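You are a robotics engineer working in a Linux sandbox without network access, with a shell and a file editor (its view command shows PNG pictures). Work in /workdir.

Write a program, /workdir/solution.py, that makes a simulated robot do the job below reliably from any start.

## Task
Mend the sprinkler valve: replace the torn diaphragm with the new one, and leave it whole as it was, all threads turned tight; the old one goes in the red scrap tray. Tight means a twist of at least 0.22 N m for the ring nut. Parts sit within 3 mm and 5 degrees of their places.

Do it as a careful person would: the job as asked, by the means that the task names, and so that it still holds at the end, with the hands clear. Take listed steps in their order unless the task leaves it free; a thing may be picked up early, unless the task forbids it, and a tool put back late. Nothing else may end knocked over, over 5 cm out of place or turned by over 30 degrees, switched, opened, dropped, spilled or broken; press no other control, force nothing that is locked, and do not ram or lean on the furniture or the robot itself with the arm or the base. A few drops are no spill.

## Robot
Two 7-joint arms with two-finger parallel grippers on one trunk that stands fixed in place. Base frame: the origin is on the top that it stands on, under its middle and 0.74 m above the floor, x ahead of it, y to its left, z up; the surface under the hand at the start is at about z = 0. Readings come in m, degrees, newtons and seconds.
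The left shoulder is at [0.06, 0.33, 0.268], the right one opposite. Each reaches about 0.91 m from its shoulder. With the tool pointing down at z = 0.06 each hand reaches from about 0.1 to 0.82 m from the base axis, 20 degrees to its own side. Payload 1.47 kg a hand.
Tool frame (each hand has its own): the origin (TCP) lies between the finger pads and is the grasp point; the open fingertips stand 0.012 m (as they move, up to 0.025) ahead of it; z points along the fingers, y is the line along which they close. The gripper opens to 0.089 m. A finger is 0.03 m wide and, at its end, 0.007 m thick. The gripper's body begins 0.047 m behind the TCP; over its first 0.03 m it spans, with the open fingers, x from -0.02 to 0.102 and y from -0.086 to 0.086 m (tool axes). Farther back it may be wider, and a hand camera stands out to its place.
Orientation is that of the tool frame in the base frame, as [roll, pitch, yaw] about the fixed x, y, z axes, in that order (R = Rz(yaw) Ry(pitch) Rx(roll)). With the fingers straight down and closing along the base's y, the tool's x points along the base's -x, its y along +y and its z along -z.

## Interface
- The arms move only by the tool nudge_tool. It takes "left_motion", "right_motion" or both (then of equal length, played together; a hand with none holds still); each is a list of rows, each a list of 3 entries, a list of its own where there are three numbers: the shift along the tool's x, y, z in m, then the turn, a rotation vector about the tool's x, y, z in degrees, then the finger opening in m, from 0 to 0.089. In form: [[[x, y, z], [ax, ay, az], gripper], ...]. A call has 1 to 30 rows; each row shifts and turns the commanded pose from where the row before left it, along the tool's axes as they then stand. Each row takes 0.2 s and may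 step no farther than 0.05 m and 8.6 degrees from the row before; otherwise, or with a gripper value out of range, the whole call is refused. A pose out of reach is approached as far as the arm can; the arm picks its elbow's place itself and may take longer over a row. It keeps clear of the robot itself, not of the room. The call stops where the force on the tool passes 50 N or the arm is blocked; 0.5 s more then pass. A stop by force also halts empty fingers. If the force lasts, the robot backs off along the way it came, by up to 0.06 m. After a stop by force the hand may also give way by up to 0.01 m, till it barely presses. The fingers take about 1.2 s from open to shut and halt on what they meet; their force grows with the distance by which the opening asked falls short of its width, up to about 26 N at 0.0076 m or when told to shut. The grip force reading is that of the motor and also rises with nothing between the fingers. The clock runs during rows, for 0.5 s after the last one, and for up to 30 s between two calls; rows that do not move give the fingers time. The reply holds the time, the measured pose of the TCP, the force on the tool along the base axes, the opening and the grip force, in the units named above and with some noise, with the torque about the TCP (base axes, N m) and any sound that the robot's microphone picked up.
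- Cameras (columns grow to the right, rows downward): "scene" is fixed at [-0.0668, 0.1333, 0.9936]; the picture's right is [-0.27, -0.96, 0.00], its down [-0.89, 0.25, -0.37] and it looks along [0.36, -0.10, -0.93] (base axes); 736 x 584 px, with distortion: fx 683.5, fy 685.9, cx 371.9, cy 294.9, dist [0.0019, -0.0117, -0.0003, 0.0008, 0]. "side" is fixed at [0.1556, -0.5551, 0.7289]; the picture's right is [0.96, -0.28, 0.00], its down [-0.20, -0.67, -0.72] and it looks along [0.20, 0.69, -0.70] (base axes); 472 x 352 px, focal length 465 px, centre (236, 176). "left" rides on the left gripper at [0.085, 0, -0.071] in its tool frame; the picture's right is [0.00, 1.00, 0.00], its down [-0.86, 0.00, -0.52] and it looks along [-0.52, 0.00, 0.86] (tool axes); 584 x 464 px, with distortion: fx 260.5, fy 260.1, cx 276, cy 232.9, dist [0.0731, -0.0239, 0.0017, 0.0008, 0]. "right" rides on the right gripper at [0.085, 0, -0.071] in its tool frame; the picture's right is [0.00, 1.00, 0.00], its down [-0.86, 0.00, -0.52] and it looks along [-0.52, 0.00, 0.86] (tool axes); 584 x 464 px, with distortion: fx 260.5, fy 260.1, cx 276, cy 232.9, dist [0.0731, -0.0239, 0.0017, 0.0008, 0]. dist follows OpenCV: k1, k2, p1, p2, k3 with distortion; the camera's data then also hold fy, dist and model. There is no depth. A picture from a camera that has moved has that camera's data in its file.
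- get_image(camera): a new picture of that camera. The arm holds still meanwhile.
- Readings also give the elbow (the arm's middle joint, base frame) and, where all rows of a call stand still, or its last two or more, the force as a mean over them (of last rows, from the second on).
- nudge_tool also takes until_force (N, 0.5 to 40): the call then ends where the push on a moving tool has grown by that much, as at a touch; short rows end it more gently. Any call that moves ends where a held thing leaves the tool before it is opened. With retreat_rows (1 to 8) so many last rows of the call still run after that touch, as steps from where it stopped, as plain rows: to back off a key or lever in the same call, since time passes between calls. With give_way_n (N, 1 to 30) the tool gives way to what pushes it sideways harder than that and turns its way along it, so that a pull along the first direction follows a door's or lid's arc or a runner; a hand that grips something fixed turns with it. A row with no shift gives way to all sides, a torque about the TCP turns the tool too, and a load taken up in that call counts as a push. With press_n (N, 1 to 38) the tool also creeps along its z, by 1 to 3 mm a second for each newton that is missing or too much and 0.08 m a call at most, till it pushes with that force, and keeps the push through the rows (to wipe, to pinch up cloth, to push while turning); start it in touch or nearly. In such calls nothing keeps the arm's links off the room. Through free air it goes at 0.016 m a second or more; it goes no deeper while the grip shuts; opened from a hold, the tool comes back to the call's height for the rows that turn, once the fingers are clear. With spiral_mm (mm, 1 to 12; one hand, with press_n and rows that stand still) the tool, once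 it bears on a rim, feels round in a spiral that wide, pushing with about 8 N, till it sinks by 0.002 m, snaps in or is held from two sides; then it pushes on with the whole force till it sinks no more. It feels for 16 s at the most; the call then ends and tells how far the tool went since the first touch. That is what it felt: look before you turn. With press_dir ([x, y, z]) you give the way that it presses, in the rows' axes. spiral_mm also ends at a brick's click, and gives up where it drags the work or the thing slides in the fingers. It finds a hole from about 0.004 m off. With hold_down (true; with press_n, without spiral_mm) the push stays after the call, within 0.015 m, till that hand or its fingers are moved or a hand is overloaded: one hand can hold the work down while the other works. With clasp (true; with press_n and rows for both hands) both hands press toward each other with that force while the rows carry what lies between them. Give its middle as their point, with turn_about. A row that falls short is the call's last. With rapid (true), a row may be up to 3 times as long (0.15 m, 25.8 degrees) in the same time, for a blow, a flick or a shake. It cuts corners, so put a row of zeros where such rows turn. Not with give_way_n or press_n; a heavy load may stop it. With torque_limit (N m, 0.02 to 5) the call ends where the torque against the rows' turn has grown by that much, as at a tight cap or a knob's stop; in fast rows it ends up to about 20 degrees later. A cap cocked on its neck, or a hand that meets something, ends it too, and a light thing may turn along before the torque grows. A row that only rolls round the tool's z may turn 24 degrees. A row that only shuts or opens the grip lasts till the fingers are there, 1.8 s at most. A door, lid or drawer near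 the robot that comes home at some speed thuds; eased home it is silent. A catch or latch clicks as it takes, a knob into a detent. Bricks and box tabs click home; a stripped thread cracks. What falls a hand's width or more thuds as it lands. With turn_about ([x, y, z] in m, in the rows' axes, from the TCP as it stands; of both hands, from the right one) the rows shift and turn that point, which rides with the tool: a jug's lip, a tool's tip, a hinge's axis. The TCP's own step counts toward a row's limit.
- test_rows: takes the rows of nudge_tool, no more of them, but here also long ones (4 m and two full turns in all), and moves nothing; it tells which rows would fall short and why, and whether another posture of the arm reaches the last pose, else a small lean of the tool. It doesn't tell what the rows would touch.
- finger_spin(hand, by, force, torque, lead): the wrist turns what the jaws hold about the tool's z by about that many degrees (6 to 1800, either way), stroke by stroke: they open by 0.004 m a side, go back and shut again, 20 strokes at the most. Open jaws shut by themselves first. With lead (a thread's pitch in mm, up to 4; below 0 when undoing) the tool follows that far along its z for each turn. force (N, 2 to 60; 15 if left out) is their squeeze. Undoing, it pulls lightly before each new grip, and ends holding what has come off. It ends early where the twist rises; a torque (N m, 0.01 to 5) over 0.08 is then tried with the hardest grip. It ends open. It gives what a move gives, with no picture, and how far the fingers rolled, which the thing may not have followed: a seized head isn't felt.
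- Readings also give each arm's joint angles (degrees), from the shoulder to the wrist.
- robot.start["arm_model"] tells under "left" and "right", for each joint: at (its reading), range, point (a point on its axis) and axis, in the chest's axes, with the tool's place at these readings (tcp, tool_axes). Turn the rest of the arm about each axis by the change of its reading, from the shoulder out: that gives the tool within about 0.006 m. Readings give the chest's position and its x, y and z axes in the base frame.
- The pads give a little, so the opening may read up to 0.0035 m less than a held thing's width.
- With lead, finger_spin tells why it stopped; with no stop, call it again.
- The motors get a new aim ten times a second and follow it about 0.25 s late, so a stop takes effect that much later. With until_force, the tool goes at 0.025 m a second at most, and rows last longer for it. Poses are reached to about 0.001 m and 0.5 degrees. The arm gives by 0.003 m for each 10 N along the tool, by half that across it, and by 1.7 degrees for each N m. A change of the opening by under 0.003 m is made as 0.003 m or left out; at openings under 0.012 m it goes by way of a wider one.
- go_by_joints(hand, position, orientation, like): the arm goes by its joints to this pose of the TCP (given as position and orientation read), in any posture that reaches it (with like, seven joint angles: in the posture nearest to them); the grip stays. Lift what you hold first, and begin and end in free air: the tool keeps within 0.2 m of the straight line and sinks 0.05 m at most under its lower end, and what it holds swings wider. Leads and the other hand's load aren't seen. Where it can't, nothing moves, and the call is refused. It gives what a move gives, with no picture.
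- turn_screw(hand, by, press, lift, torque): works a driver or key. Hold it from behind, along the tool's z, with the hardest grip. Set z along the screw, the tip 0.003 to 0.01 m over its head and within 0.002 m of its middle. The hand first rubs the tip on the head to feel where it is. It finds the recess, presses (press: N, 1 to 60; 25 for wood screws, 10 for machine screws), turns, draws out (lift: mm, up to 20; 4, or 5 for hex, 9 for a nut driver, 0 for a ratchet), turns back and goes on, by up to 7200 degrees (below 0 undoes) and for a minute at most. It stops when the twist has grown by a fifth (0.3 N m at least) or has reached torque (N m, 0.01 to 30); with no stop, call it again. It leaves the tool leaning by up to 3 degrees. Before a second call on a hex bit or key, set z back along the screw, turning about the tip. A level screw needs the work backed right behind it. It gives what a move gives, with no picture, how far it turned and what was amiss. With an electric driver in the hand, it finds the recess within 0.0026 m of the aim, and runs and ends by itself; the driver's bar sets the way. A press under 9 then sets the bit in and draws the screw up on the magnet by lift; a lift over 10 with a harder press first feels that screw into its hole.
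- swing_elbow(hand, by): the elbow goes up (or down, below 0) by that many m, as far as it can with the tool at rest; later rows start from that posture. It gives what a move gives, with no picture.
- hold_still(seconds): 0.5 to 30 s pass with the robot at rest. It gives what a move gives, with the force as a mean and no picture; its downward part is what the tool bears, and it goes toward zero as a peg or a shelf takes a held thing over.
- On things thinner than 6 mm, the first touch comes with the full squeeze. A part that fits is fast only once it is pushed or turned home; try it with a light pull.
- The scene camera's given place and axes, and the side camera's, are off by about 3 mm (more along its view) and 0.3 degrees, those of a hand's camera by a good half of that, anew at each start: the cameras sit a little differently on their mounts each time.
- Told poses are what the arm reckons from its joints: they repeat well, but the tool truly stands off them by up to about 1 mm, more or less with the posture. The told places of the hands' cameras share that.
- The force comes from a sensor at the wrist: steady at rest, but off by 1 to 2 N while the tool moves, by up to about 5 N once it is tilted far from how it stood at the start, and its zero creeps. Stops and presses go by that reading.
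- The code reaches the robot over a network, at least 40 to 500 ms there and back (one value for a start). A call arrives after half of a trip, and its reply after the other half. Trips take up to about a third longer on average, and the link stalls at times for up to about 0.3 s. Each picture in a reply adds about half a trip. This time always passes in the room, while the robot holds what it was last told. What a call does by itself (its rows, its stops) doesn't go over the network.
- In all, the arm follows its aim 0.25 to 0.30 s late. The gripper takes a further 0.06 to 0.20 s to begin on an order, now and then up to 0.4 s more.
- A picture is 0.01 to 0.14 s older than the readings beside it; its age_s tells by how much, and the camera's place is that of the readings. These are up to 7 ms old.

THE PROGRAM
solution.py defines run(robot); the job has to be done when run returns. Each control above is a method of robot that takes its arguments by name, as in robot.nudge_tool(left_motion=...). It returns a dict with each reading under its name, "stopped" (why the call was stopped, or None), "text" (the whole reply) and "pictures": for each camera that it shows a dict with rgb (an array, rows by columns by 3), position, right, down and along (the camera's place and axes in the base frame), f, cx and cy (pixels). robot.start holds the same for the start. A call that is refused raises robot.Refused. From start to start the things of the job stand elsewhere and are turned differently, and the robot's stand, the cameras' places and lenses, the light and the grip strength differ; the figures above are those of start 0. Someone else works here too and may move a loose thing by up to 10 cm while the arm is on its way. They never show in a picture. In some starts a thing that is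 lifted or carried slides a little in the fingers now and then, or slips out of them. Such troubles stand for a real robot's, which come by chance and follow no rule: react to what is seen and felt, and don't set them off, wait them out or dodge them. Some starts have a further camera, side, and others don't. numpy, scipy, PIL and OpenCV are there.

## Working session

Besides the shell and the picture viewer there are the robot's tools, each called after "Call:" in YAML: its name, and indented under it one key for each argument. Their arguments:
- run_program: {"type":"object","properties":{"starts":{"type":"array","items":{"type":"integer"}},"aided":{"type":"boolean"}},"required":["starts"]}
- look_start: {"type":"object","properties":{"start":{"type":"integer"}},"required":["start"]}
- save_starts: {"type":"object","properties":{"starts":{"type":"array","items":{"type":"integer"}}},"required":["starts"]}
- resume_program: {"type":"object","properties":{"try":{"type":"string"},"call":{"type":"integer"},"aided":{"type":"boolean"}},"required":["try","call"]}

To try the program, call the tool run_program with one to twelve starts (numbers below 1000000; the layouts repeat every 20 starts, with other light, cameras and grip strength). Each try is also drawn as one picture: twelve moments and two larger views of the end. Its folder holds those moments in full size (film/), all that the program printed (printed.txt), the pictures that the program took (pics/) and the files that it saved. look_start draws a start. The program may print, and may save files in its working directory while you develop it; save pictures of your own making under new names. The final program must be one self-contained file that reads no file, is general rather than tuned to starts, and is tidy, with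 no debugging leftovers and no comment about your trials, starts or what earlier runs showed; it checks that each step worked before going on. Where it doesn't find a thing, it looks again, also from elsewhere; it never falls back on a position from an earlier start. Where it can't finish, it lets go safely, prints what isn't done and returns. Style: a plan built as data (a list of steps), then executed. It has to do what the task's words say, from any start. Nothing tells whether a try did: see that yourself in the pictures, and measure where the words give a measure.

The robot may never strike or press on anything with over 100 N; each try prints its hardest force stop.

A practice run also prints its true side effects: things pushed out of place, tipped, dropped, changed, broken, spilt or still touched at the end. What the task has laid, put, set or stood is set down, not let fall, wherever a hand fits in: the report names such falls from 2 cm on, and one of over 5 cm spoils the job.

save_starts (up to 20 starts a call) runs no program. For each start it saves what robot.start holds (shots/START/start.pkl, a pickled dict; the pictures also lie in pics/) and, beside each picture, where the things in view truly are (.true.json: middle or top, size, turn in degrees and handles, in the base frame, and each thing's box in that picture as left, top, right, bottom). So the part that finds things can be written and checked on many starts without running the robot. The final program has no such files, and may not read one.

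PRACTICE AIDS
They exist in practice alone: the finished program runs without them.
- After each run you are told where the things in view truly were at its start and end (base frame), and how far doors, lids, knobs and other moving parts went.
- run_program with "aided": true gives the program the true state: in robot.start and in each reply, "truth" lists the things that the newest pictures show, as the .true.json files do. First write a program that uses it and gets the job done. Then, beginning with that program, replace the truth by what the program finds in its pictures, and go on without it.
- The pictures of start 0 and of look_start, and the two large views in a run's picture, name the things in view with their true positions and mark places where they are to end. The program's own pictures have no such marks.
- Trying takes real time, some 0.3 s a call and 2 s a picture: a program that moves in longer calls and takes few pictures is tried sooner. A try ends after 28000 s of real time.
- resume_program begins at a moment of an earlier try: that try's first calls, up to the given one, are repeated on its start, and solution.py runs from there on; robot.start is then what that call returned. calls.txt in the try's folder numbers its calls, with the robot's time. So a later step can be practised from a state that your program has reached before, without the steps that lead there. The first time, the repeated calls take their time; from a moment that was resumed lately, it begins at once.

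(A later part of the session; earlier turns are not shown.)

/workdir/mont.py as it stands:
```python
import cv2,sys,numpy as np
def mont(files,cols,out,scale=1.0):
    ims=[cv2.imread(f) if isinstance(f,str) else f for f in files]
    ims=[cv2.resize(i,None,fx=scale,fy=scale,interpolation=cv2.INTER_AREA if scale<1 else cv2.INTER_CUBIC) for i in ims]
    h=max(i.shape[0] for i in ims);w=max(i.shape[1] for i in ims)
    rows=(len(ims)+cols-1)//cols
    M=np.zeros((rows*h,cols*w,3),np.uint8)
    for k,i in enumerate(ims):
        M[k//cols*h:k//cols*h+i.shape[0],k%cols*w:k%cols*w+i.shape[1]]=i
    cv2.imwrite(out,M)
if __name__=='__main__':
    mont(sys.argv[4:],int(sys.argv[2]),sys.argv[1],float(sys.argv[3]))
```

View /workdir/tmp/m1.png

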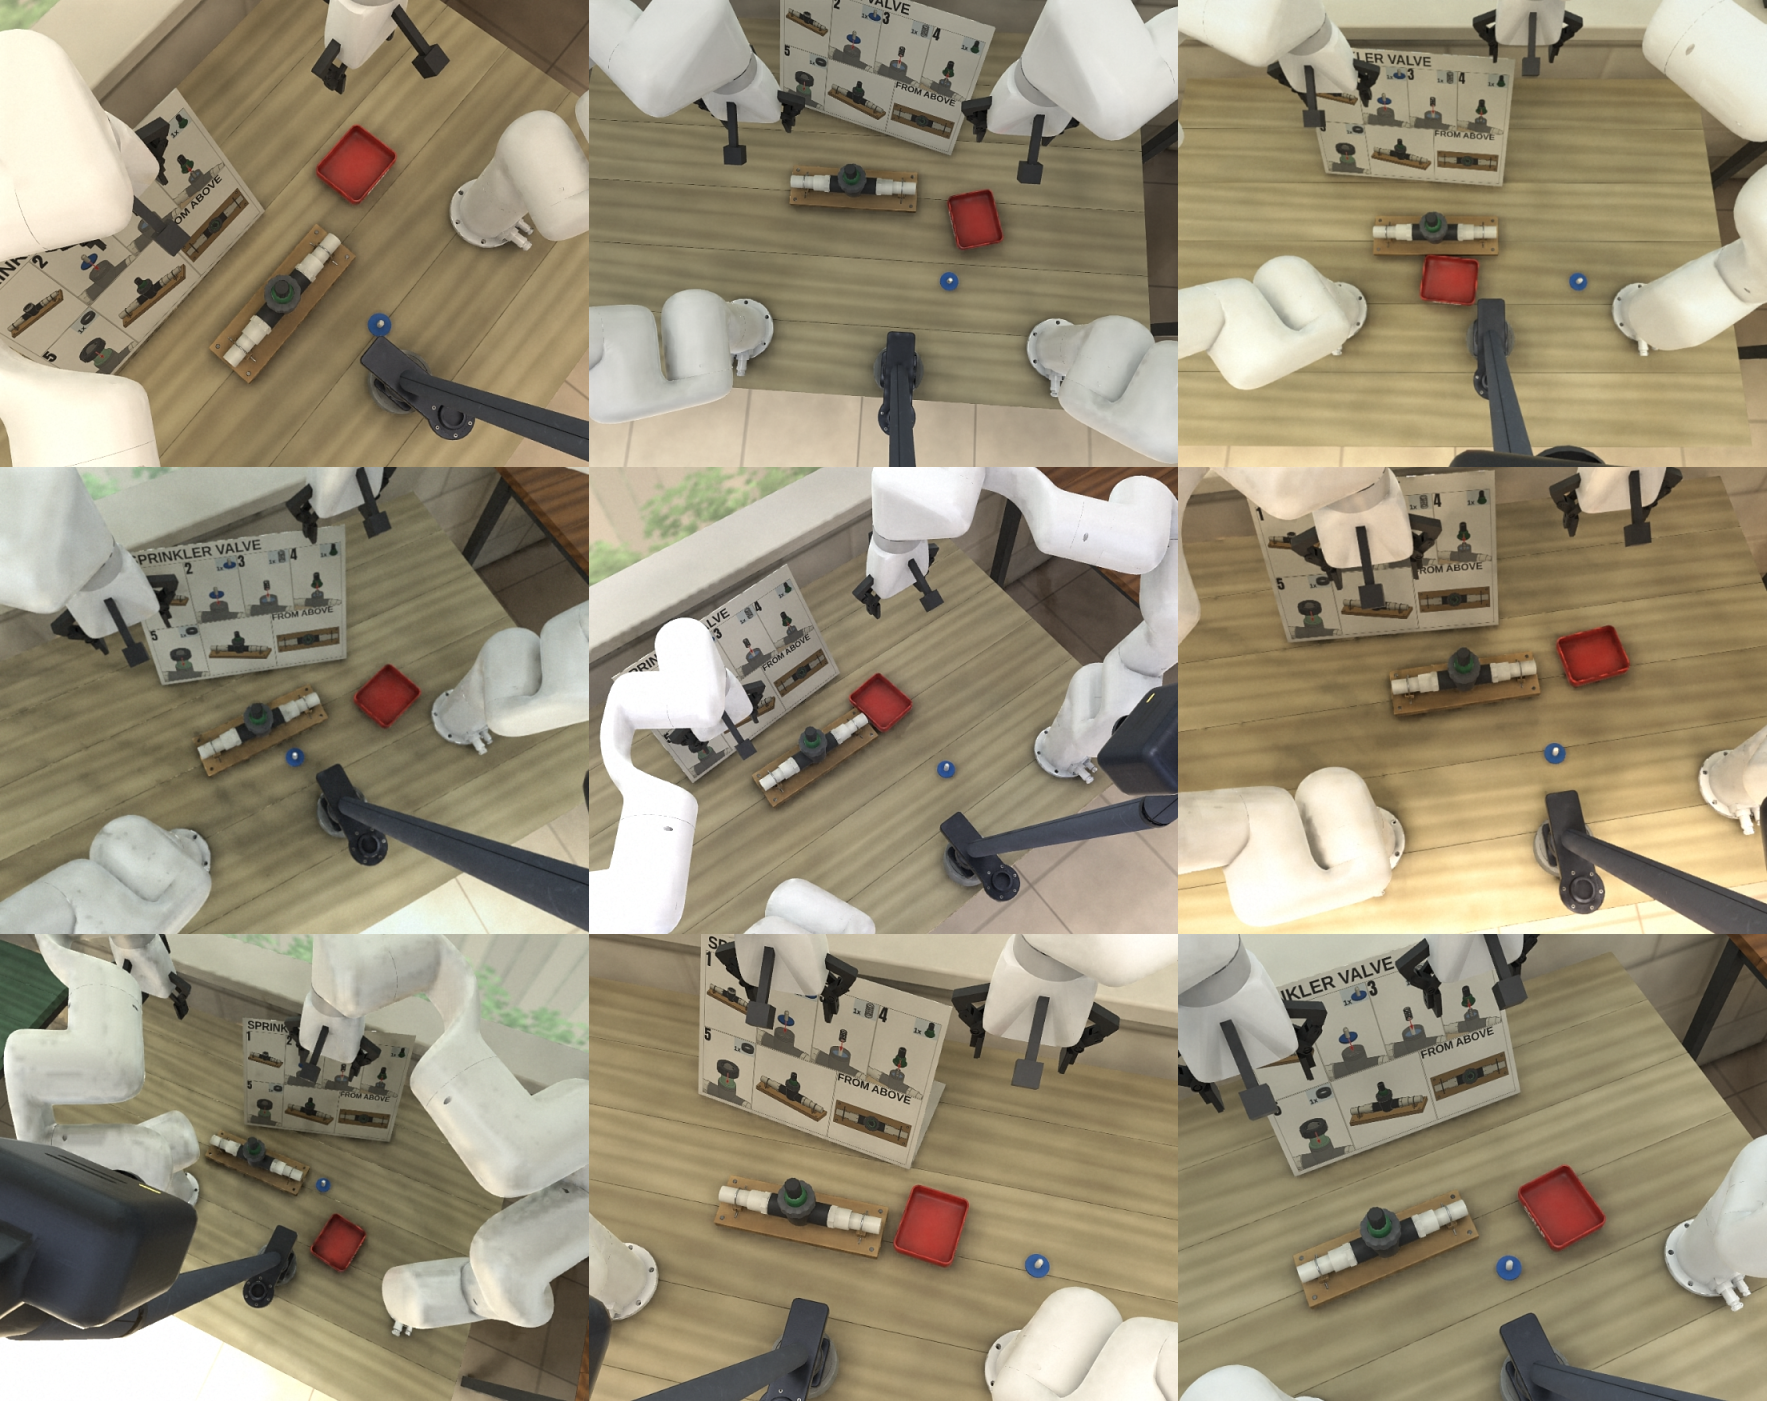

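View /workdir/tmp/m2.png

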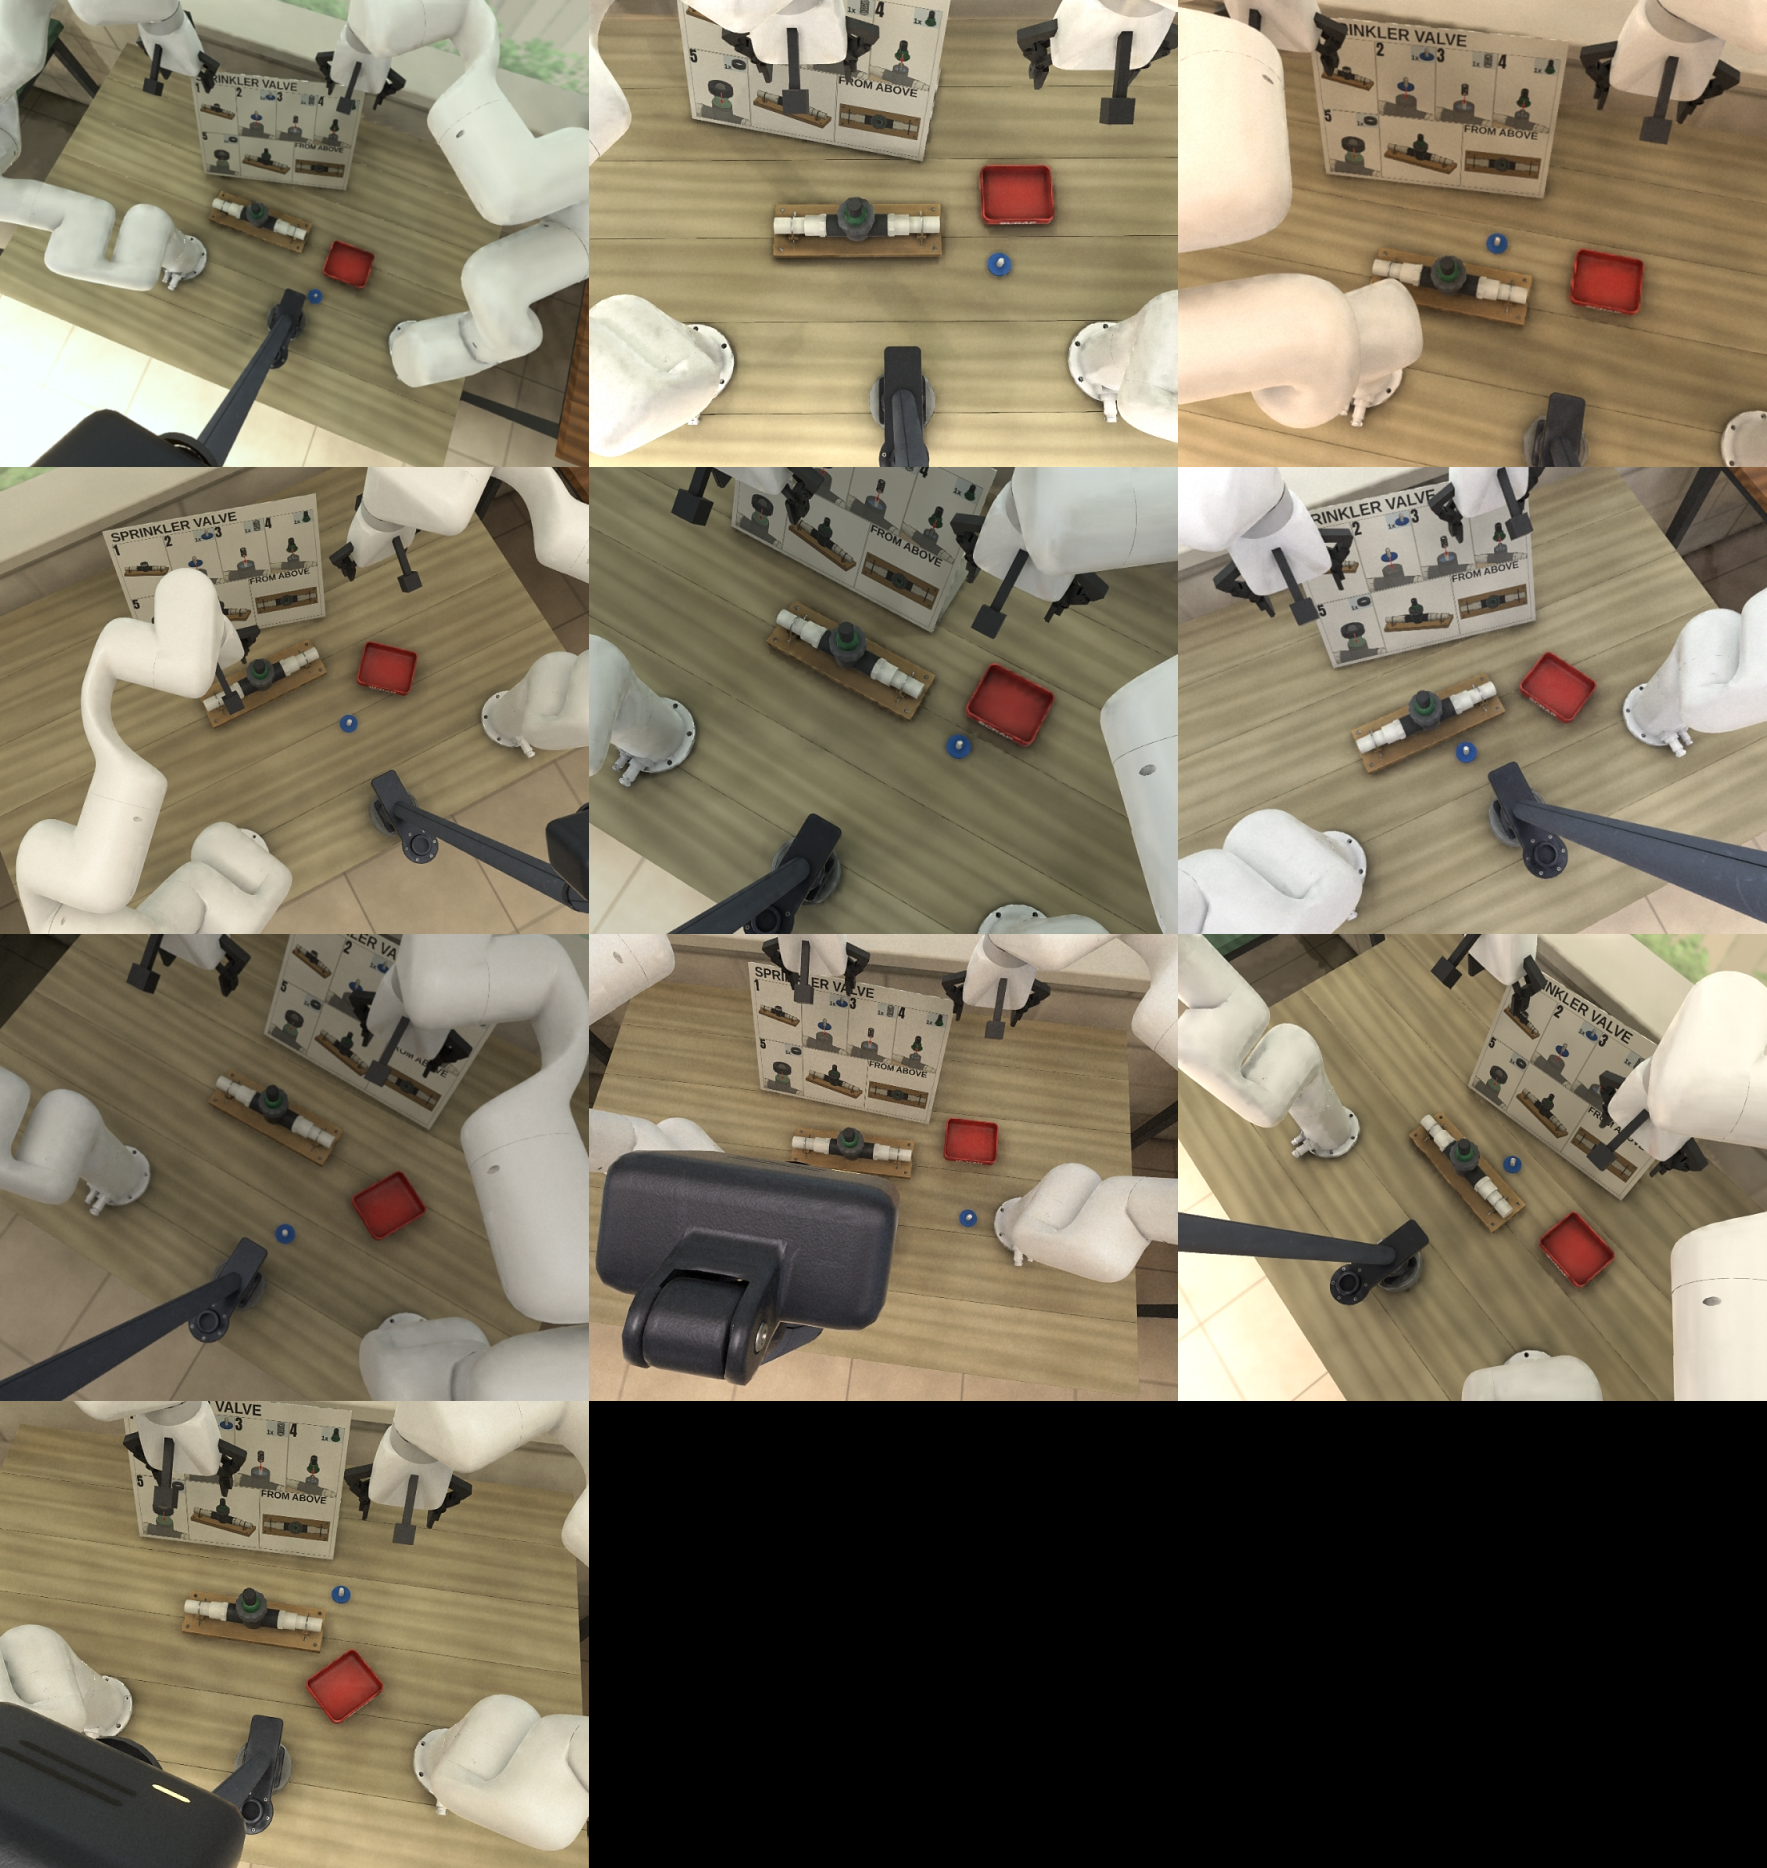

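```bash
cd /workdir; cat > base.py <<'E'
import math
import numpy as np
import cv2
from scipy.spatial.transform import Rotation as Rot

def down(yaw=0.0, lean=0.0):
    """Tool axes, fingers down; yaw 0 puts the camera on the -x side."""
    return (Rot.from_euler('z', yaw, degrees=True) * Rot.from_euler('y', -lean, degrees=True)).as_matrix() @ np.diag([-1.0, 1.0, -1.0])

class Arm:
    def __init__(s, robot, hand):
        s.robot, s.hand = robot, hand
        s.take(robot.start)
        s.grip = min(0.089, robot.start[hand + '_grip_width'])
    def take(s, r):
        h = s.hand
        s.r = r
        s.p = np.array(r[h + '_position'])
        s.R = Rot.from_euler('xyz', r[h + '_orientation'], degrees=True).as_matrix()
        s.w = r[h + '_grip_width']
        s.f = np.array(r[h + '_wrist_force'])
        return r
    def show(s, tag=''):
        r, h = s.r, s.hand
        print(tag, 't', r['clock'], 'p', r[h + '_position'], r[h + '_orientation'], 'F', r[h + '_wrist_force'], 'T', r[h + '_torque'], 'w', s.w, 'gf', r[h + '_gripper_force'], 'q', r[h + '_joint angles'], 'stop', r['stopped'])
    def rows(s, p, R, step=0.04, turn=7.0, grip=None):
        g = s.grip if grip is None else grip
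        d = np.asarray(p) - s.p
        rv = Rot.from_matrix(s.R.T @ R).as_rotvec()
        n = max(1, math.ceil(np.linalg.norm(d) / step), math.ceil(np.degrees(np.linalg.norm(rv)) / turn))
        out, Rc = [], s.R
        for i in range(n):
            out.append([(Rc.T @ d / n).tolist(), np.degrees(rv / n).tolist(), g])
            Rc = Rc @ Rot.from_rotvec(rv / n).as_matrix()
        return out
    def nudge(s, rows, **k):
        s.grip = rows[-1][2]
        return s.take(s.robot.nudge_tool(**{s.hand + '_motion': rows}, **k))
    def go(s, p, R=None, step=0.04, turn=7.0, grip=None, **k):
        R = s.R if R is None else R
        rows = s.rows(p, R, step, turn, grip)
        for i in range(0, len(rows), 30):
            r = s.nudge(rows[i:i + 30], **k)
            if r['stopped']:
                break
        return r
    def set_grip(s, g):
        return s.nudge([[[0, 0, 0], [0, 0, 0], g]])
    def pic(s, cam=None):
        cam = cam or s.hand
        r = s.robot.get_image(camera=cam)
        s.last = r
        return r['pictures'][cam]
    def look(s, target, dist, yaw=0.0, elev=59.0, **k):
        """Camera axis through target, from that distance and elevation."""
        R = down(yaw, 58.9 - elev)
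        along = R @ np.array([-0.516, 0, 0.8565])
        c = np.asarray(target) - dist * along
        p = c - R @ np.array([0.085, 0, -0.071])
        return s.go(p, R, **k)
E
cat > ex1.py <<'E'
def run(robot):
    L, Rr = Arm(robot, 'left'), Arm(robot, 'right')
    r = Rr.go([0.33, -0.33, 0.34], down(0)); print(r['text']); print(list(r.keys()), list(r['pictures']))
    L.take(r)
    for tgt, d in (([0.555, 0.246, 0.133], 0.33), ([0.55, 0.33, 0.18], 0.22), ([0.58, 0.17, 0.18], 0.22), ([0.50, 0.32, 0.08], 0.26), ([0.53, 0.17, 0.08], 0.26)):
        L.look(tgt, d, 10, 50); L.show('leaf'); L.pic()
    L.go([0.33, 0.12, 0.30], down(0))
    for z in (0.22, 0.18):
        L.go([0.33, 0.12, z], down(0)); L.show(); L.pic()
    L.go([0.33, 0.12, 0.24], down(0))
    L.look([0.33, 0.12, 0.08], 0.17, 0, 80); L.show(); L.pic()
    L.go([0.28, 0.12, 0.24], down(0))
    L.go([0.26, 0.12, 0.13], down(0)); L.show(); L.pic()
    L.go([0.22, 0.12, 0.09], down(0)); L.show(); L.pic()
    print(L.last.get('truth'))
    L.go([0.22, 0.12, 0.25], down(0))
    L.go([0.185, -0.134, 0.2], down(0)); L.show()
    L.go([0.185, -0.134, 0.08], down(0)); L.show(); L.pic()
    L.go([0.185, -0.134, 0.2], down(0)); L.show()
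E
cat base.py ex1.py > solution.py
```

```text
(no output)
```

Call:
run_program:
  starts: [0]
  aided: true

```text
start 0: the program ran to its end; ended at 33 s after 29 calls; force stops 0; side effects: none; picture: runs/002_start0/film.png
truly, at the start (base frame, m): new diaphragm middle [0.185, -0.134, 0.014], turned 113.0 degrees; valve bonnet middle [0.33, 0.12, 0.107], turned -90.0 degrees; ring nut middle [0.33, 0.12, 0.082], turned -90.0 degrees; red scrap tray top [0.201, 0.051, 0.004], turned 56.0 degrees; leaflet middle [0.555, 0.246, 0.133], turned -80.0 degrees; red scrap tray middle [0.201, 0.051, 0.013], turned 56.0 degrees
truly, at the end (base frame, m): new diaphragm middle [0.185, -0.134, 0.014], turned 113.0 degrees; valve bonnet middle [0.33, 0.12, 0.107], turned -90.0 degrees; ring nut middle [0.33, 0.12, 0.082], turned -90.0 degrees; red scrap tray top [0.201, 0.051, 0.004], turned 56.0 degrees; red scrap tray middle [0.201, 0.051, 0.013], turned 56.0 degrees
.2215] [-179.9, 9.0, -170.1] F [0.0, 0.1, -0.3] T [-0.01, 0.0, 0.0] w 0.0889 gf 0.1 q [55.9, -37.3, -45.1, 143.2, -34.0, 60.6, -138.7] stop None
leaf t 11.9 p [0.4602, 0.1582, 0.223] [-179.9, 8.8, -169.8] F [0.6, -0.3, 0.2] T [0.05, 0.09, 0.01] w 0.0889 gf 0.0 q [70.3, -15.2, -42.2, 131.2, -19.2, 54.5, -130.9] stop None
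 t 15.8 p [0.3302, 0.1195, 0.2194] [179.8, -0.1, -179.8] F [0.3, 0.1, 0.0] T [-0.01, 0.04, 0.0] w 0.0889 gf 0.1 q [75.5, -29.3, -33.4, 141.3, -17.3, 65.0, -126.7] stop None
 t 16.9 p [0.3297, 0.1199, 0.1808] [-179.7, -0.2, 179.7] F [0.1, 0.1, -0.1] T [-0.01, 0.02, 0.0] w 0.0889 gf 0.0 q [75.3, -26.6, -35.6, 146.0, -17.6, 57.4, -128.0] stop None
 t 19.8 p [0.3542, 0.1203, 0.1504] [179.9, -21.0, -179.8] F [0.3, -0.8, 0.0] T [0.11, 0.03, -0.04] w 0.0889 gf 0.0 q [80.9, -0.8, -51.4, 129.6, 10.2, 69.7, -155.4] stop None
 t 22.8 p [0.2593, 0.1206, 0.1295] [180.0, -0.3, 179.9] F [-0.2, -0.2, -0.1] T [0.04, -0.04, 0.0] w 0.0889 gf 0.2 q [75.4, -31.6, -30.6, 159.8, -20.0, 50.1, -118.2] stop None
 t 24.2 p [0.2199, 0.1192, 0.0906] [-179.9, -0.2, 179.9] F [0.5, 0.0, 0.2] T [0.0, 0.09, 0.0] w 0.0889 gf 0.0 q [76.4, -30.2, -27.8, 167.4, -20.4, 41.8, -112.7] stop None
[{'name': 'new diaphragm', 'centre': [0.185, -0.134, 0.014], 'size': [0.039, 0.039, 0.027], 'yaw': 113.0, 'tilt': 0, 'foot_top_z': [0.0, 0.027]}, {'name': 'valve bonnet', 'centre': [0.33, 0.12, 0.107], 'size': [0.047, 0.047, 0.063], 'yaw': -90.0, 'tilt': 0, 'foot_top_z': [0.075, 0.138]}, {'name': 'ring nut', 'centre': [0.33, 0.12, 0.082], 'size': [0.059, 0.059, 0.019], 'yaw': -90.0, 'tilt': 0, 'foot_top_z': [0.072, 0.091]}, {'name': 'red scrap tray', 'top': [0.201, 0.051, 0.004], 'size': [0.114, 0.094], 'yaw': 56.0}, {'name': 'red scrap tray', 'centre': [0.201, 0.051, 0.013], 'size': [0.12, 0.1, 0.026], 'yaw': 56.0, 'tilt': 0, 'foot_top_z': [0.0, 0.026]}, {'name': 'leaflet', 'centre': [0.555, 0.246, 0.133], 'size': [0.42, 0.193, 0.265], 'yaw': -80.0, 'tilt': 0, 'foot_top_z': [0.0, 0.265]}]
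 t 28.8 p [0.1856, -0.1344, 0.2008] [-179.9, 0.0, -180.0] F [0.3, -0.3, 0.3] T [0.05, 0.05, 0.0] w 0.0889 gf 0.1 q [87.8, 3.7, -13.2, 117.3, 1.0, 59.0, -105.9] stop None
 t 31.2 p [0.1848, -0.1334, 0.0799] [179.8, 0.0, 179.9] F [0.0, -0.2, 0.3] T [0.03, -0.01, 0.0] w 0.0889 gf 0.0 q [89.9, 15.1, -15.2, 125.1, 6.0, 40.7, -109.5] stop None
 t 32.9 p [0.185, -0.1339, 0.1997] [180.0, 0.0, -180.0] F [0.1, -0.1, -0.2] T [0.02, 0.0, -0.01] w 0.0889 gf 0.2 q [88.8, 3.8, -14.2, 117.4, 1.1, 58.9, -105.9] stop None
```

```bash
cd /workdir; ls runs/002_start0 runs/002_start0/pics; head -30 runs/002_start0/printed.txt; head -5 runs/002_start0/calls.txt | cut -c1-300; f=$(ls runs/002_start0/pics/*left.png); set -- $f; python3 - <<'E'
import glob,cv2
from mont import mont
f=sorted(glob.glob('runs/002_start0/pics/*left.png'))
f=[x for x in f if '000_' not in x]
print(f)
mont([cv2.rotate(cv2.imread(x),cv2.ROTATE_180) for x in f[1:5]],2,'tmp/m1.png',1.5)
mont([cv2.rotate(cv2.imread(x),cv2.ROTATE_180) for x in f[5:]],3,'tmp/m2.png',1.1)
E
```

```text
runs/002_start0:
calls.txt
film
film.png
pics
printed.txt
solution.py

runs/002_start0/pics:
000_left.json
000_left.png
000_right.json
000_right.png
000_scene.json
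000_scene.png
000_side.json
000_side.png
003_left.json
003_left.png
006_left.json
006_left.png
008_left.json
008_left.png
010_left.json
010_left.png
013_left.json
013_left.png
016_left.json
016_left.png
018_left.json
018_left.png
022_left.json
022_left.png
026_left.json
026_left.png
028_left.json
028_left.png
033_left.json
033_left.png
clock: 2.2
left_position: [0.334, 0.2049, 0.3831]
left_orientation: [-179.9, 0.0, -179.9]
left_wrist_force: [-0.1, 0.2, 0.1]
left_torque: [-0.03, -0.01, 0.0]
left_grip_width: 0.0889
left_gripper_force: 0.1
left_joint angles: [66.0, -38.6, -26.2, 120.5, -16.0, 94.8, -136.3]
left_elbow: [0.022, 0.473, 0.5259]
right_position: [0.3297, -0.3298, 0.3401]
right_orientation: [180.0, 0.0, -180.0]
right_wrist_force: [-0.1, 0.2, 0.0]
right_torque: [-0.03, -0.01, 0.0]
right_grip_width: 0.0889
right_gripper_force: 0.0
right_joint angles: [28.1, -43.8, -18.0, 132.9, -12.3, 89.5, -164.9]
right_elbow: [-0.0788, -0.4231, 0.5139]
right joints allow a turn about the tool's z of: [360.0, -90.0]
chest position: [-0.0001, 0.0, 0.2679]
chest axes: [[1.0, -0.0001, 0.0], [0.0001, 1.0, 0.0], [0.0, 0.0, 1.0]]
['stopped', 'text', 'clock', 'left_position', 'left_orientation', 'left_wrist_force', 'left_torque', 'left_grip_width', 'left_gripper_force', 'left_joint angles', 'left_elbow', 'right_position', 'right_orientation', 'right_wrist_force', 'right_torque', 'right_grip_width', 'right_gripper_force', 'right_joint angles', 'right_elbow', "right joints allow a turn about the tool's z of", 'chest position', 'chest axes', 'truth', 'pictures'] []
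leaf t 3.8 p [0.4399, 0.2254, 0.3285] [179.8, 8.5, -170.0] F [-0.1, -0.1, 0.0] T [0.02, -0.02, 0.0] w 0.0889 gf 0.0 q [62.5, -29.0, -35.2, 123.8, -22.6, 75.1, -135.2] stop None
leaf t 5.5 p [0.5047, 0.3215, 0.2918] [-179.9, 9.1, -170.1] F [0.1, -0.4, 0.6] T [0.05, 0.02, 0.01] w 0.0889 gf 0.1 q [62.6, -23.7, -52.1, 122.0, -24.0, 66.0, -150.1] stop None
leaf t 7.4 p [0.5349, 0.1622, 0.2921] [179.9, 9.2, -170.0] F [0.1, -0.1, 0.1] T [0.02, 0.01, 0.0] w 0.0889 gf 0.1 q [71.6, -2.1, -49.4, 110.1, -7.3, 63.7, -145.1] stop None
leaf t 9.4 p [0.4281, 0.3073, 0.2215] [-179.9, 9.0, -170.1] F [0.0, 0.1, -0.3] T [-0.01, 0.0, 0.0] w 0.0889 gf 0.1 q [55.9, -37.3, -45.1, 143.2, -34.0, 60.6, -138.7] stop None
leaf t 11.9 p [0.4602, 0.1582, 0.223] [-179.9, 8.8, -169.8] F [0.6, -0.3, 0.2] T [0.05, 0.09, 0.01] w 0.0889 gf 0.0 q [70.3, -15.2, -42.2, 131.2, -19.2, 54.5, -130.9] stop None
 t 15.8 p [0.3302, 0.1195, 0.2194] [179.8, -0.1, -179.8] F [0.3, 0.1, 0.0] T [-0.01, 0.04, 0.0] w 0.0889 gf 0.1 q [75.5, -29.3, -33.4, 141.3, -17.3, 65.0, -126.7] stop None
 t 16.9 p [0.3297, 0.1199, 0.1808] [-179.7, -0.2, 179.7] F [0.1, 0.1, -0.1] T [-0.01, 0.02, 0.0] w 0.0889 gf 0.0 q [75.3, -26.6, -35.6, 146.0, -17.6, 57.4, -128.0] stop None
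 t 19.8 p [0.3542, 0.1203, 0.1504] [179.9, -21.0, -179.8] F [0.3, -0.8, 0.0] T [0.11, 0.03, -0.04] w 0.0889 gf 0.0 q [80.9, -0.8, -51.4, 129.6, 10.2, 69.7, -155.4] stop None
 t 22.8 p [0.2593, 0.1206, 0.1295] [180.0, -0.3, 179.9] F [-0.2, -0.2, -0.1] T [0.04, -0.04, 0.0] w 0.0889 gf 0.2 q [75.4, -31.6, -30.6, 159.8, -20.0, 50.1, -118.2] stop None
1 2.2 s nudge_tool
2 3.8 s nudge_tool
3 3.9 s get_image
4 5.5 s nudge_tool
5 5.6 s get_image
['runs/002_start0/pics/003_left.png', 'runs/002_start0/pics/006_left.png', 'runs/002_start0/pics/008_left.png', 'runs/002_start0/pics/010_left.png', 'runs/002_start0/pics/013_left.png', 'runs/002_start0/pics/016_left.png', 'runs/002_start0/pics/018_left.png', 'runs/002_start0/pics/022_left.png', 'runs/002_start0/pics/026_left.png', 'runs/002_start0/pics/028_left.png', 'runs/002_start0/pics/033_left.png']
```

View /workdir/tmp/m1.png

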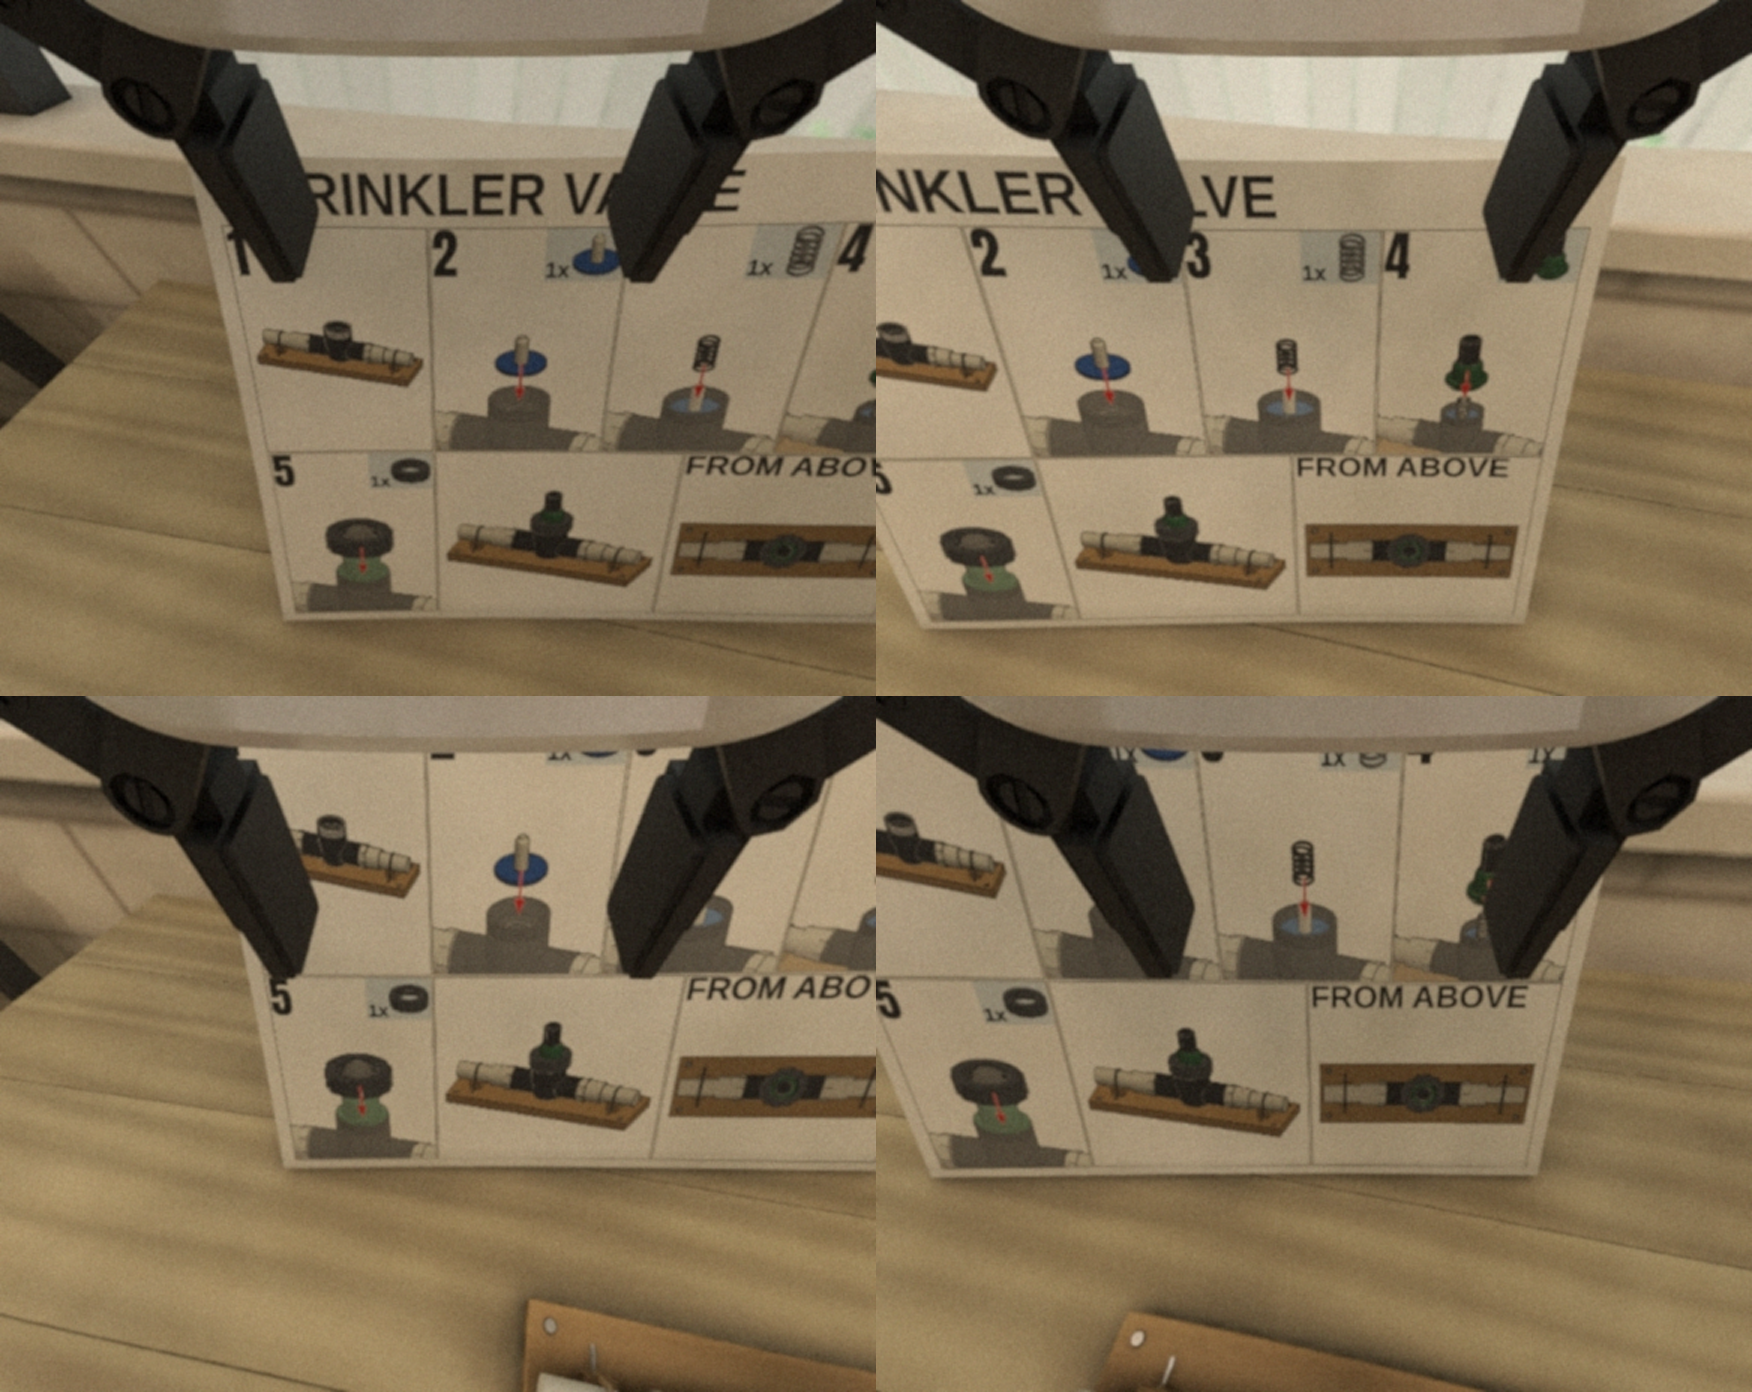

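View /workdir/tmp/m2.png

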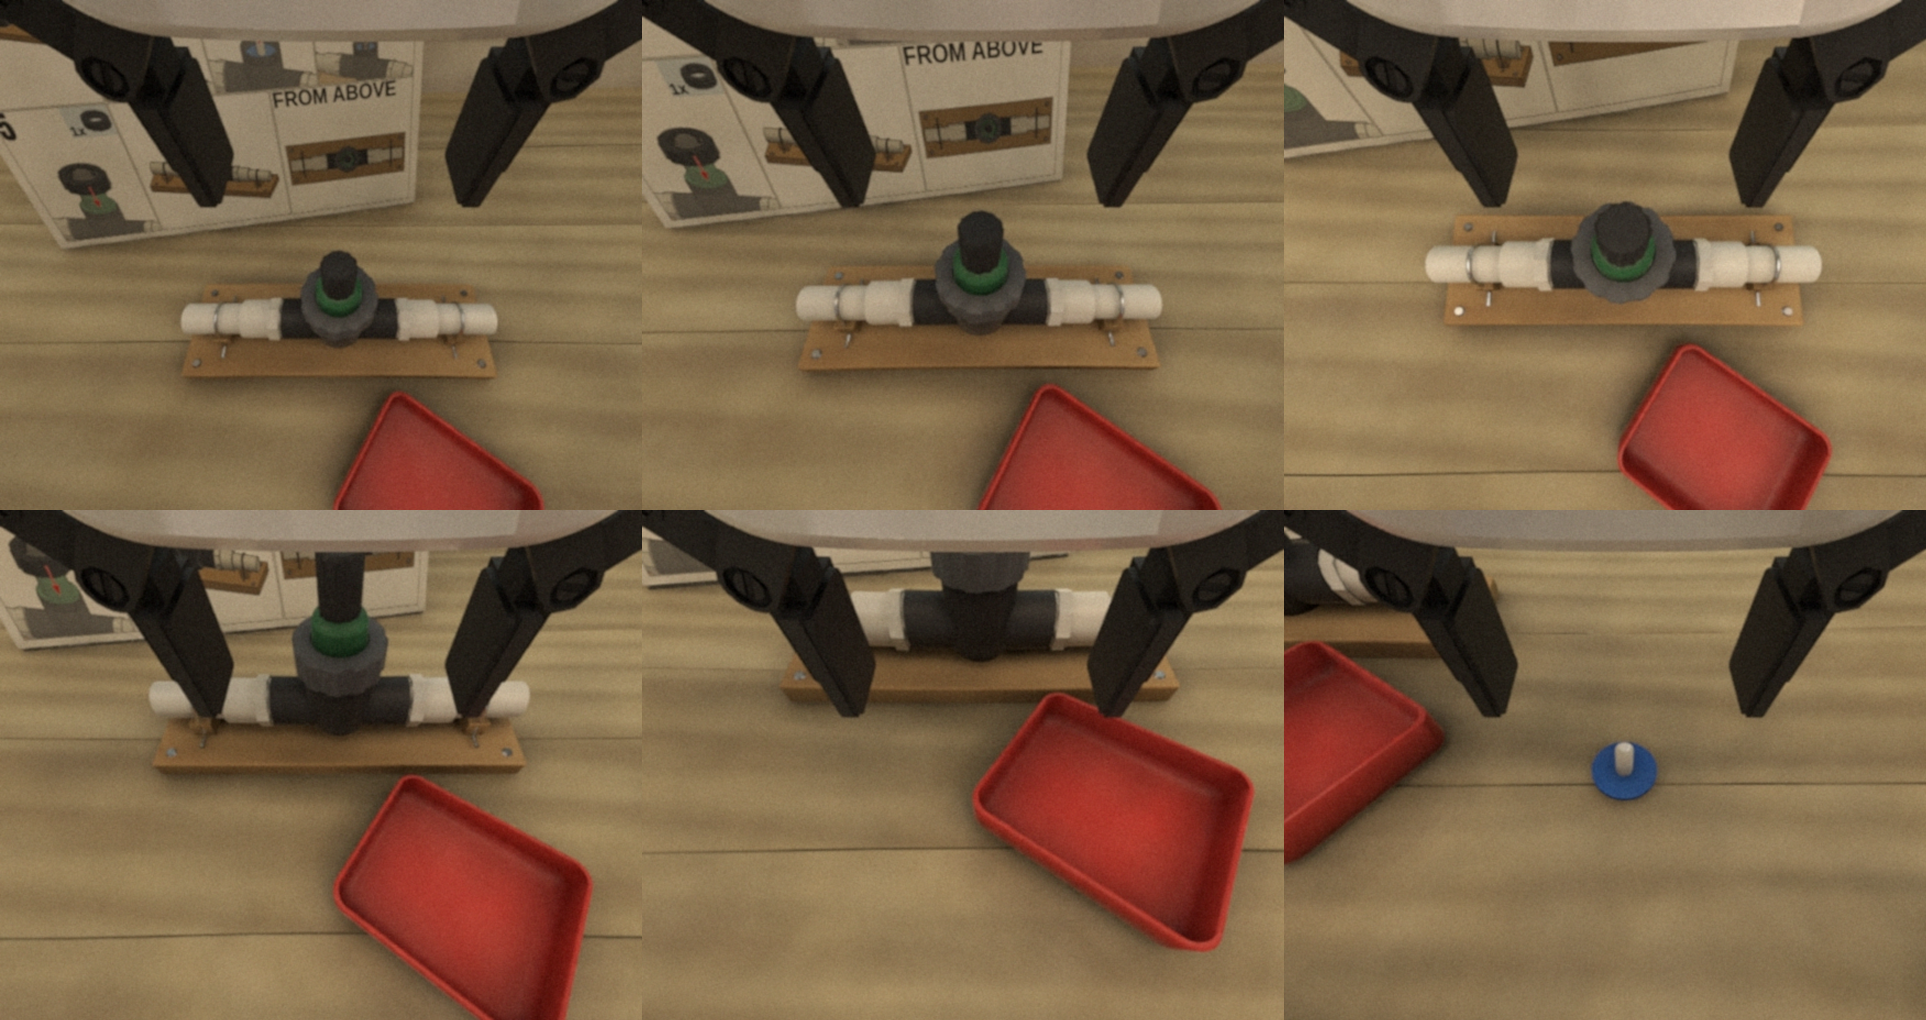

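```bash
cd /workdir; cat >> base.py <<'E'

def truth(r, tag=''):
    print('   TRUTH', tag, [(t['name'], t['centre'], t['yaw'], t['tilt'], t['size'], t['foot_top_z']) for t in r.get('truth', []) if 'centre' in t and t['name'] not in ('leaflet', 'red scrap tray')])
def extra(r):
    skip = ('clock', 'left_', 'right_', 'chest')
    print('   TEXT', [l for l in r['text'].split('\n') if not l.startswith(skip)])
E
cat > ex1.py <<'E'
def run(robot):
    L, Rr = Arm(robot, 'left'), Arm(robot, 'right')
    r = Rr.go([0.30, -0.25, 0.30], down(0))
    Rr.look([0.33, 0.12, 0.09], 0.24, 80, 20); Rr.show('R')
    L.take(r)
    L.go([0.33, 0.12, 0.2], down(0), grip=0.078)
    L.go([0.33, 0.12, 0.12], down(0)); L.show()
    L.go([0.33, 0.12, 0.098], down(0), step=0.005, until_force=5); L.show()
    L.go([0.33, 0.12, 0.098], down(0)); L.show()
    L.pic(); Rr.pic(); truth(Rr.last)
    for i in range(8):
        r = L.take(robot.finger_spin(hand='left', by=-180, force=25, lead=-2.0)); L.show('spin'); extra(r)
        Rr.pic(); truth(Rr.last)
        if 'off' in r['text']: break
    L.pic()
E
cat base.py ex1.py > solution.py
```

```text
(no output)
```

Call:
run_program:
  starts: [0]
  aided: true

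```text
start 0: the program ran to its end; ended at 126 s after 19 calls; force stops 0; side effects: sv ring is still touched; picture: runs/003_start0/film.png
truly, at the start (base frame, m): new diaphragm middle [0.185, -0.134, 0.014], turned 113.0 degrees; valve bonnet middle [0.33, 0.12, 0.107], turned -90.0 degrees; ring nut middle [0.33, 0.12, 0.082], turned -90.0 degrees; red scrap tray top [0.201, 0.051, 0.004], turned 56.0 degrees; leaflet middle [0.555, 0.246, 0.133], turned -80.0 degrees; red scrap tray middle [0.201, 0.051, 0.013], turned 56.0 degrees
truly, at the end (base frame, m): new diaphragm middle [0.185, -0.134, 0.014], turned 113.0 degrees; valve bonnet middle [0.33, 0.12, 0.107], turned -90.0 degrees; ring nut middle [0.33, 0.12, 0.094], turned 93.0 degrees; red scrap tray top [0.201, 0.051, 0.004], turned 56.0 degrees; red scrap tray middle [0.201, 0.051, 0.013], turned 56.0 degrees; leaflet middle [0.555, 0.246, 0.133], turned -80.0 degrees
4] F [0.1, -0.2, 0.2] T [0.02, 0.0, 0.01] w 0.0733 gf 0.0 q [44.0, -12.0, -6.6, 153.3, -1.3, 38.3, 38.1] stop None
   TEXT ['fingers rolled: -180.0', 'strokes: 3']
   TRUTH  [('new diaphragm', [0.185, -0.134, 0.014], 113.0, 0, [0.039, 0.039, 0.027], [0.0, 0.027]), ('valve bonnet', [0.33, 0.12, 0.107], -90.0, 0, [0.047, 0.047, 0.063], [0.075, 0.138]), ('ring nut', [0.33, 0.12, 0.083], 91.0, 0, [0.059, 0.059, 0.019], [0.074, 0.093])]
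spin t 55.4 p [0.3306, 0.1203, 0.1015] [178.7, 0.2, -0.2] F [0.3, -0.5, 0.5] T [0.07, 0.04, 0.0] w 0.0733 gf 0.1 q [37.9, -12.4, -0.7, 153.6, 1.6, 38.2, 35.8] stop None
   TEXT ['fingers rolled: -180.0', 'strokes: 3']
   TRUTH  [('new diaphragm', [0.185, -0.134, 0.014], 113.0, 0, [0.039, 0.039, 0.027], [0.0, 0.027]), ('valve bonnet', [0.33, 0.12, 0.107], -90.0, 0, [0.047, 0.047, 0.063], [0.075, 0.138]), ('ring nut', [0.33, 0.12, 0.085], -89.0, 0, [0.059, 0.059, 0.019], [0.075, 0.094])]
spin t 79.2 p [0.3303, 0.1205, 0.1022] [178.1, 0.1, -0.6] F [0.6, -0.4, 0.7] T [0.06, 0.08, -0.01] w 0.0733 gf 0.0 q [33.6, -12.8, 3.6, 153.9, 3.8, 38.0, 33.5] stop None
   TEXT ['fingers rolled: -180.0', 'strokes: 3']
   TRUTH  [('new diaphragm', [0.185, -0.134, 0.014], 113.0, 0, [0.039, 0.039, 0.027], [0.0, 0.027]), ('valve bonnet', [0.33, 0.12, 0.107], -90.0, 0, [0.047, 0.047, 0.063], [0.075, 0.138]), ('ring nut', [0.33, 0.12, 0.086], 91.0, 0, [0.059, 0.059, 0.019], [0.077, 0.096])]
spin t 103.1 p [0.331, 0.1209, 0.1034] [177.6, 0.1, -0.8] F [0.3, -0.4, 0.3] T [0.04, 0.04, 0.0] w 0.0733 gf 0.2 q [30.4, -13.2, 6.6, 154.0, 5.7, 37.9, 31.6] stop None
   TEXT ['fingers rolled: -180.0', 'strokes: 3']
   TRUTH  [('new diaphragm', [0.185, -0.134, 0.014], 113.0, 0, [0.039, 0.039, 0.027], [0.0, 0.027]), ('valve bonnet', [0.33, 0.12, 0.107], -90.0, 0, [0.047, 0.047, 0.063], [0.075, 0.138]), ('ring nut', [0.33, 0.12, 0.088], -88.0, 0, [0.059, 0.059, 0.019], [0.078, 0.097])]
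spin t 125.7 p [0.3296, 0.1209, 0.1095] [177.4, -0.2, -0.9] F [0.2, -0.6, -0.1] T [0.08, 0.01, -0.01] w 0.0592 gf 25.4 q [27.4, -14.7, 9.9, 154.2, 7.2, 38.9, 30.5] stop it has come off its thread and is still held
   TEXT ['fingers rolled: -180.0', 'strokes: 3', 'stopped: it has come off its thread and is still held']
   TRUTH  [('new diaphragm', [0.185, -0.134, 0.014], 113.0, 0, [0.039, 0.039, 0.027], [0.0, 0.027]), ('valve bonnet', [0.33, 0.12, 0.107], -90.0, 0, [0.047, 0.047, 0.063], [0.075, 0.138]), ('ring nut', [0.33, 0.12, 0.094], 93.0, 1, [0.059, 0.059, 0.019], [0.084, 0.104])]
```

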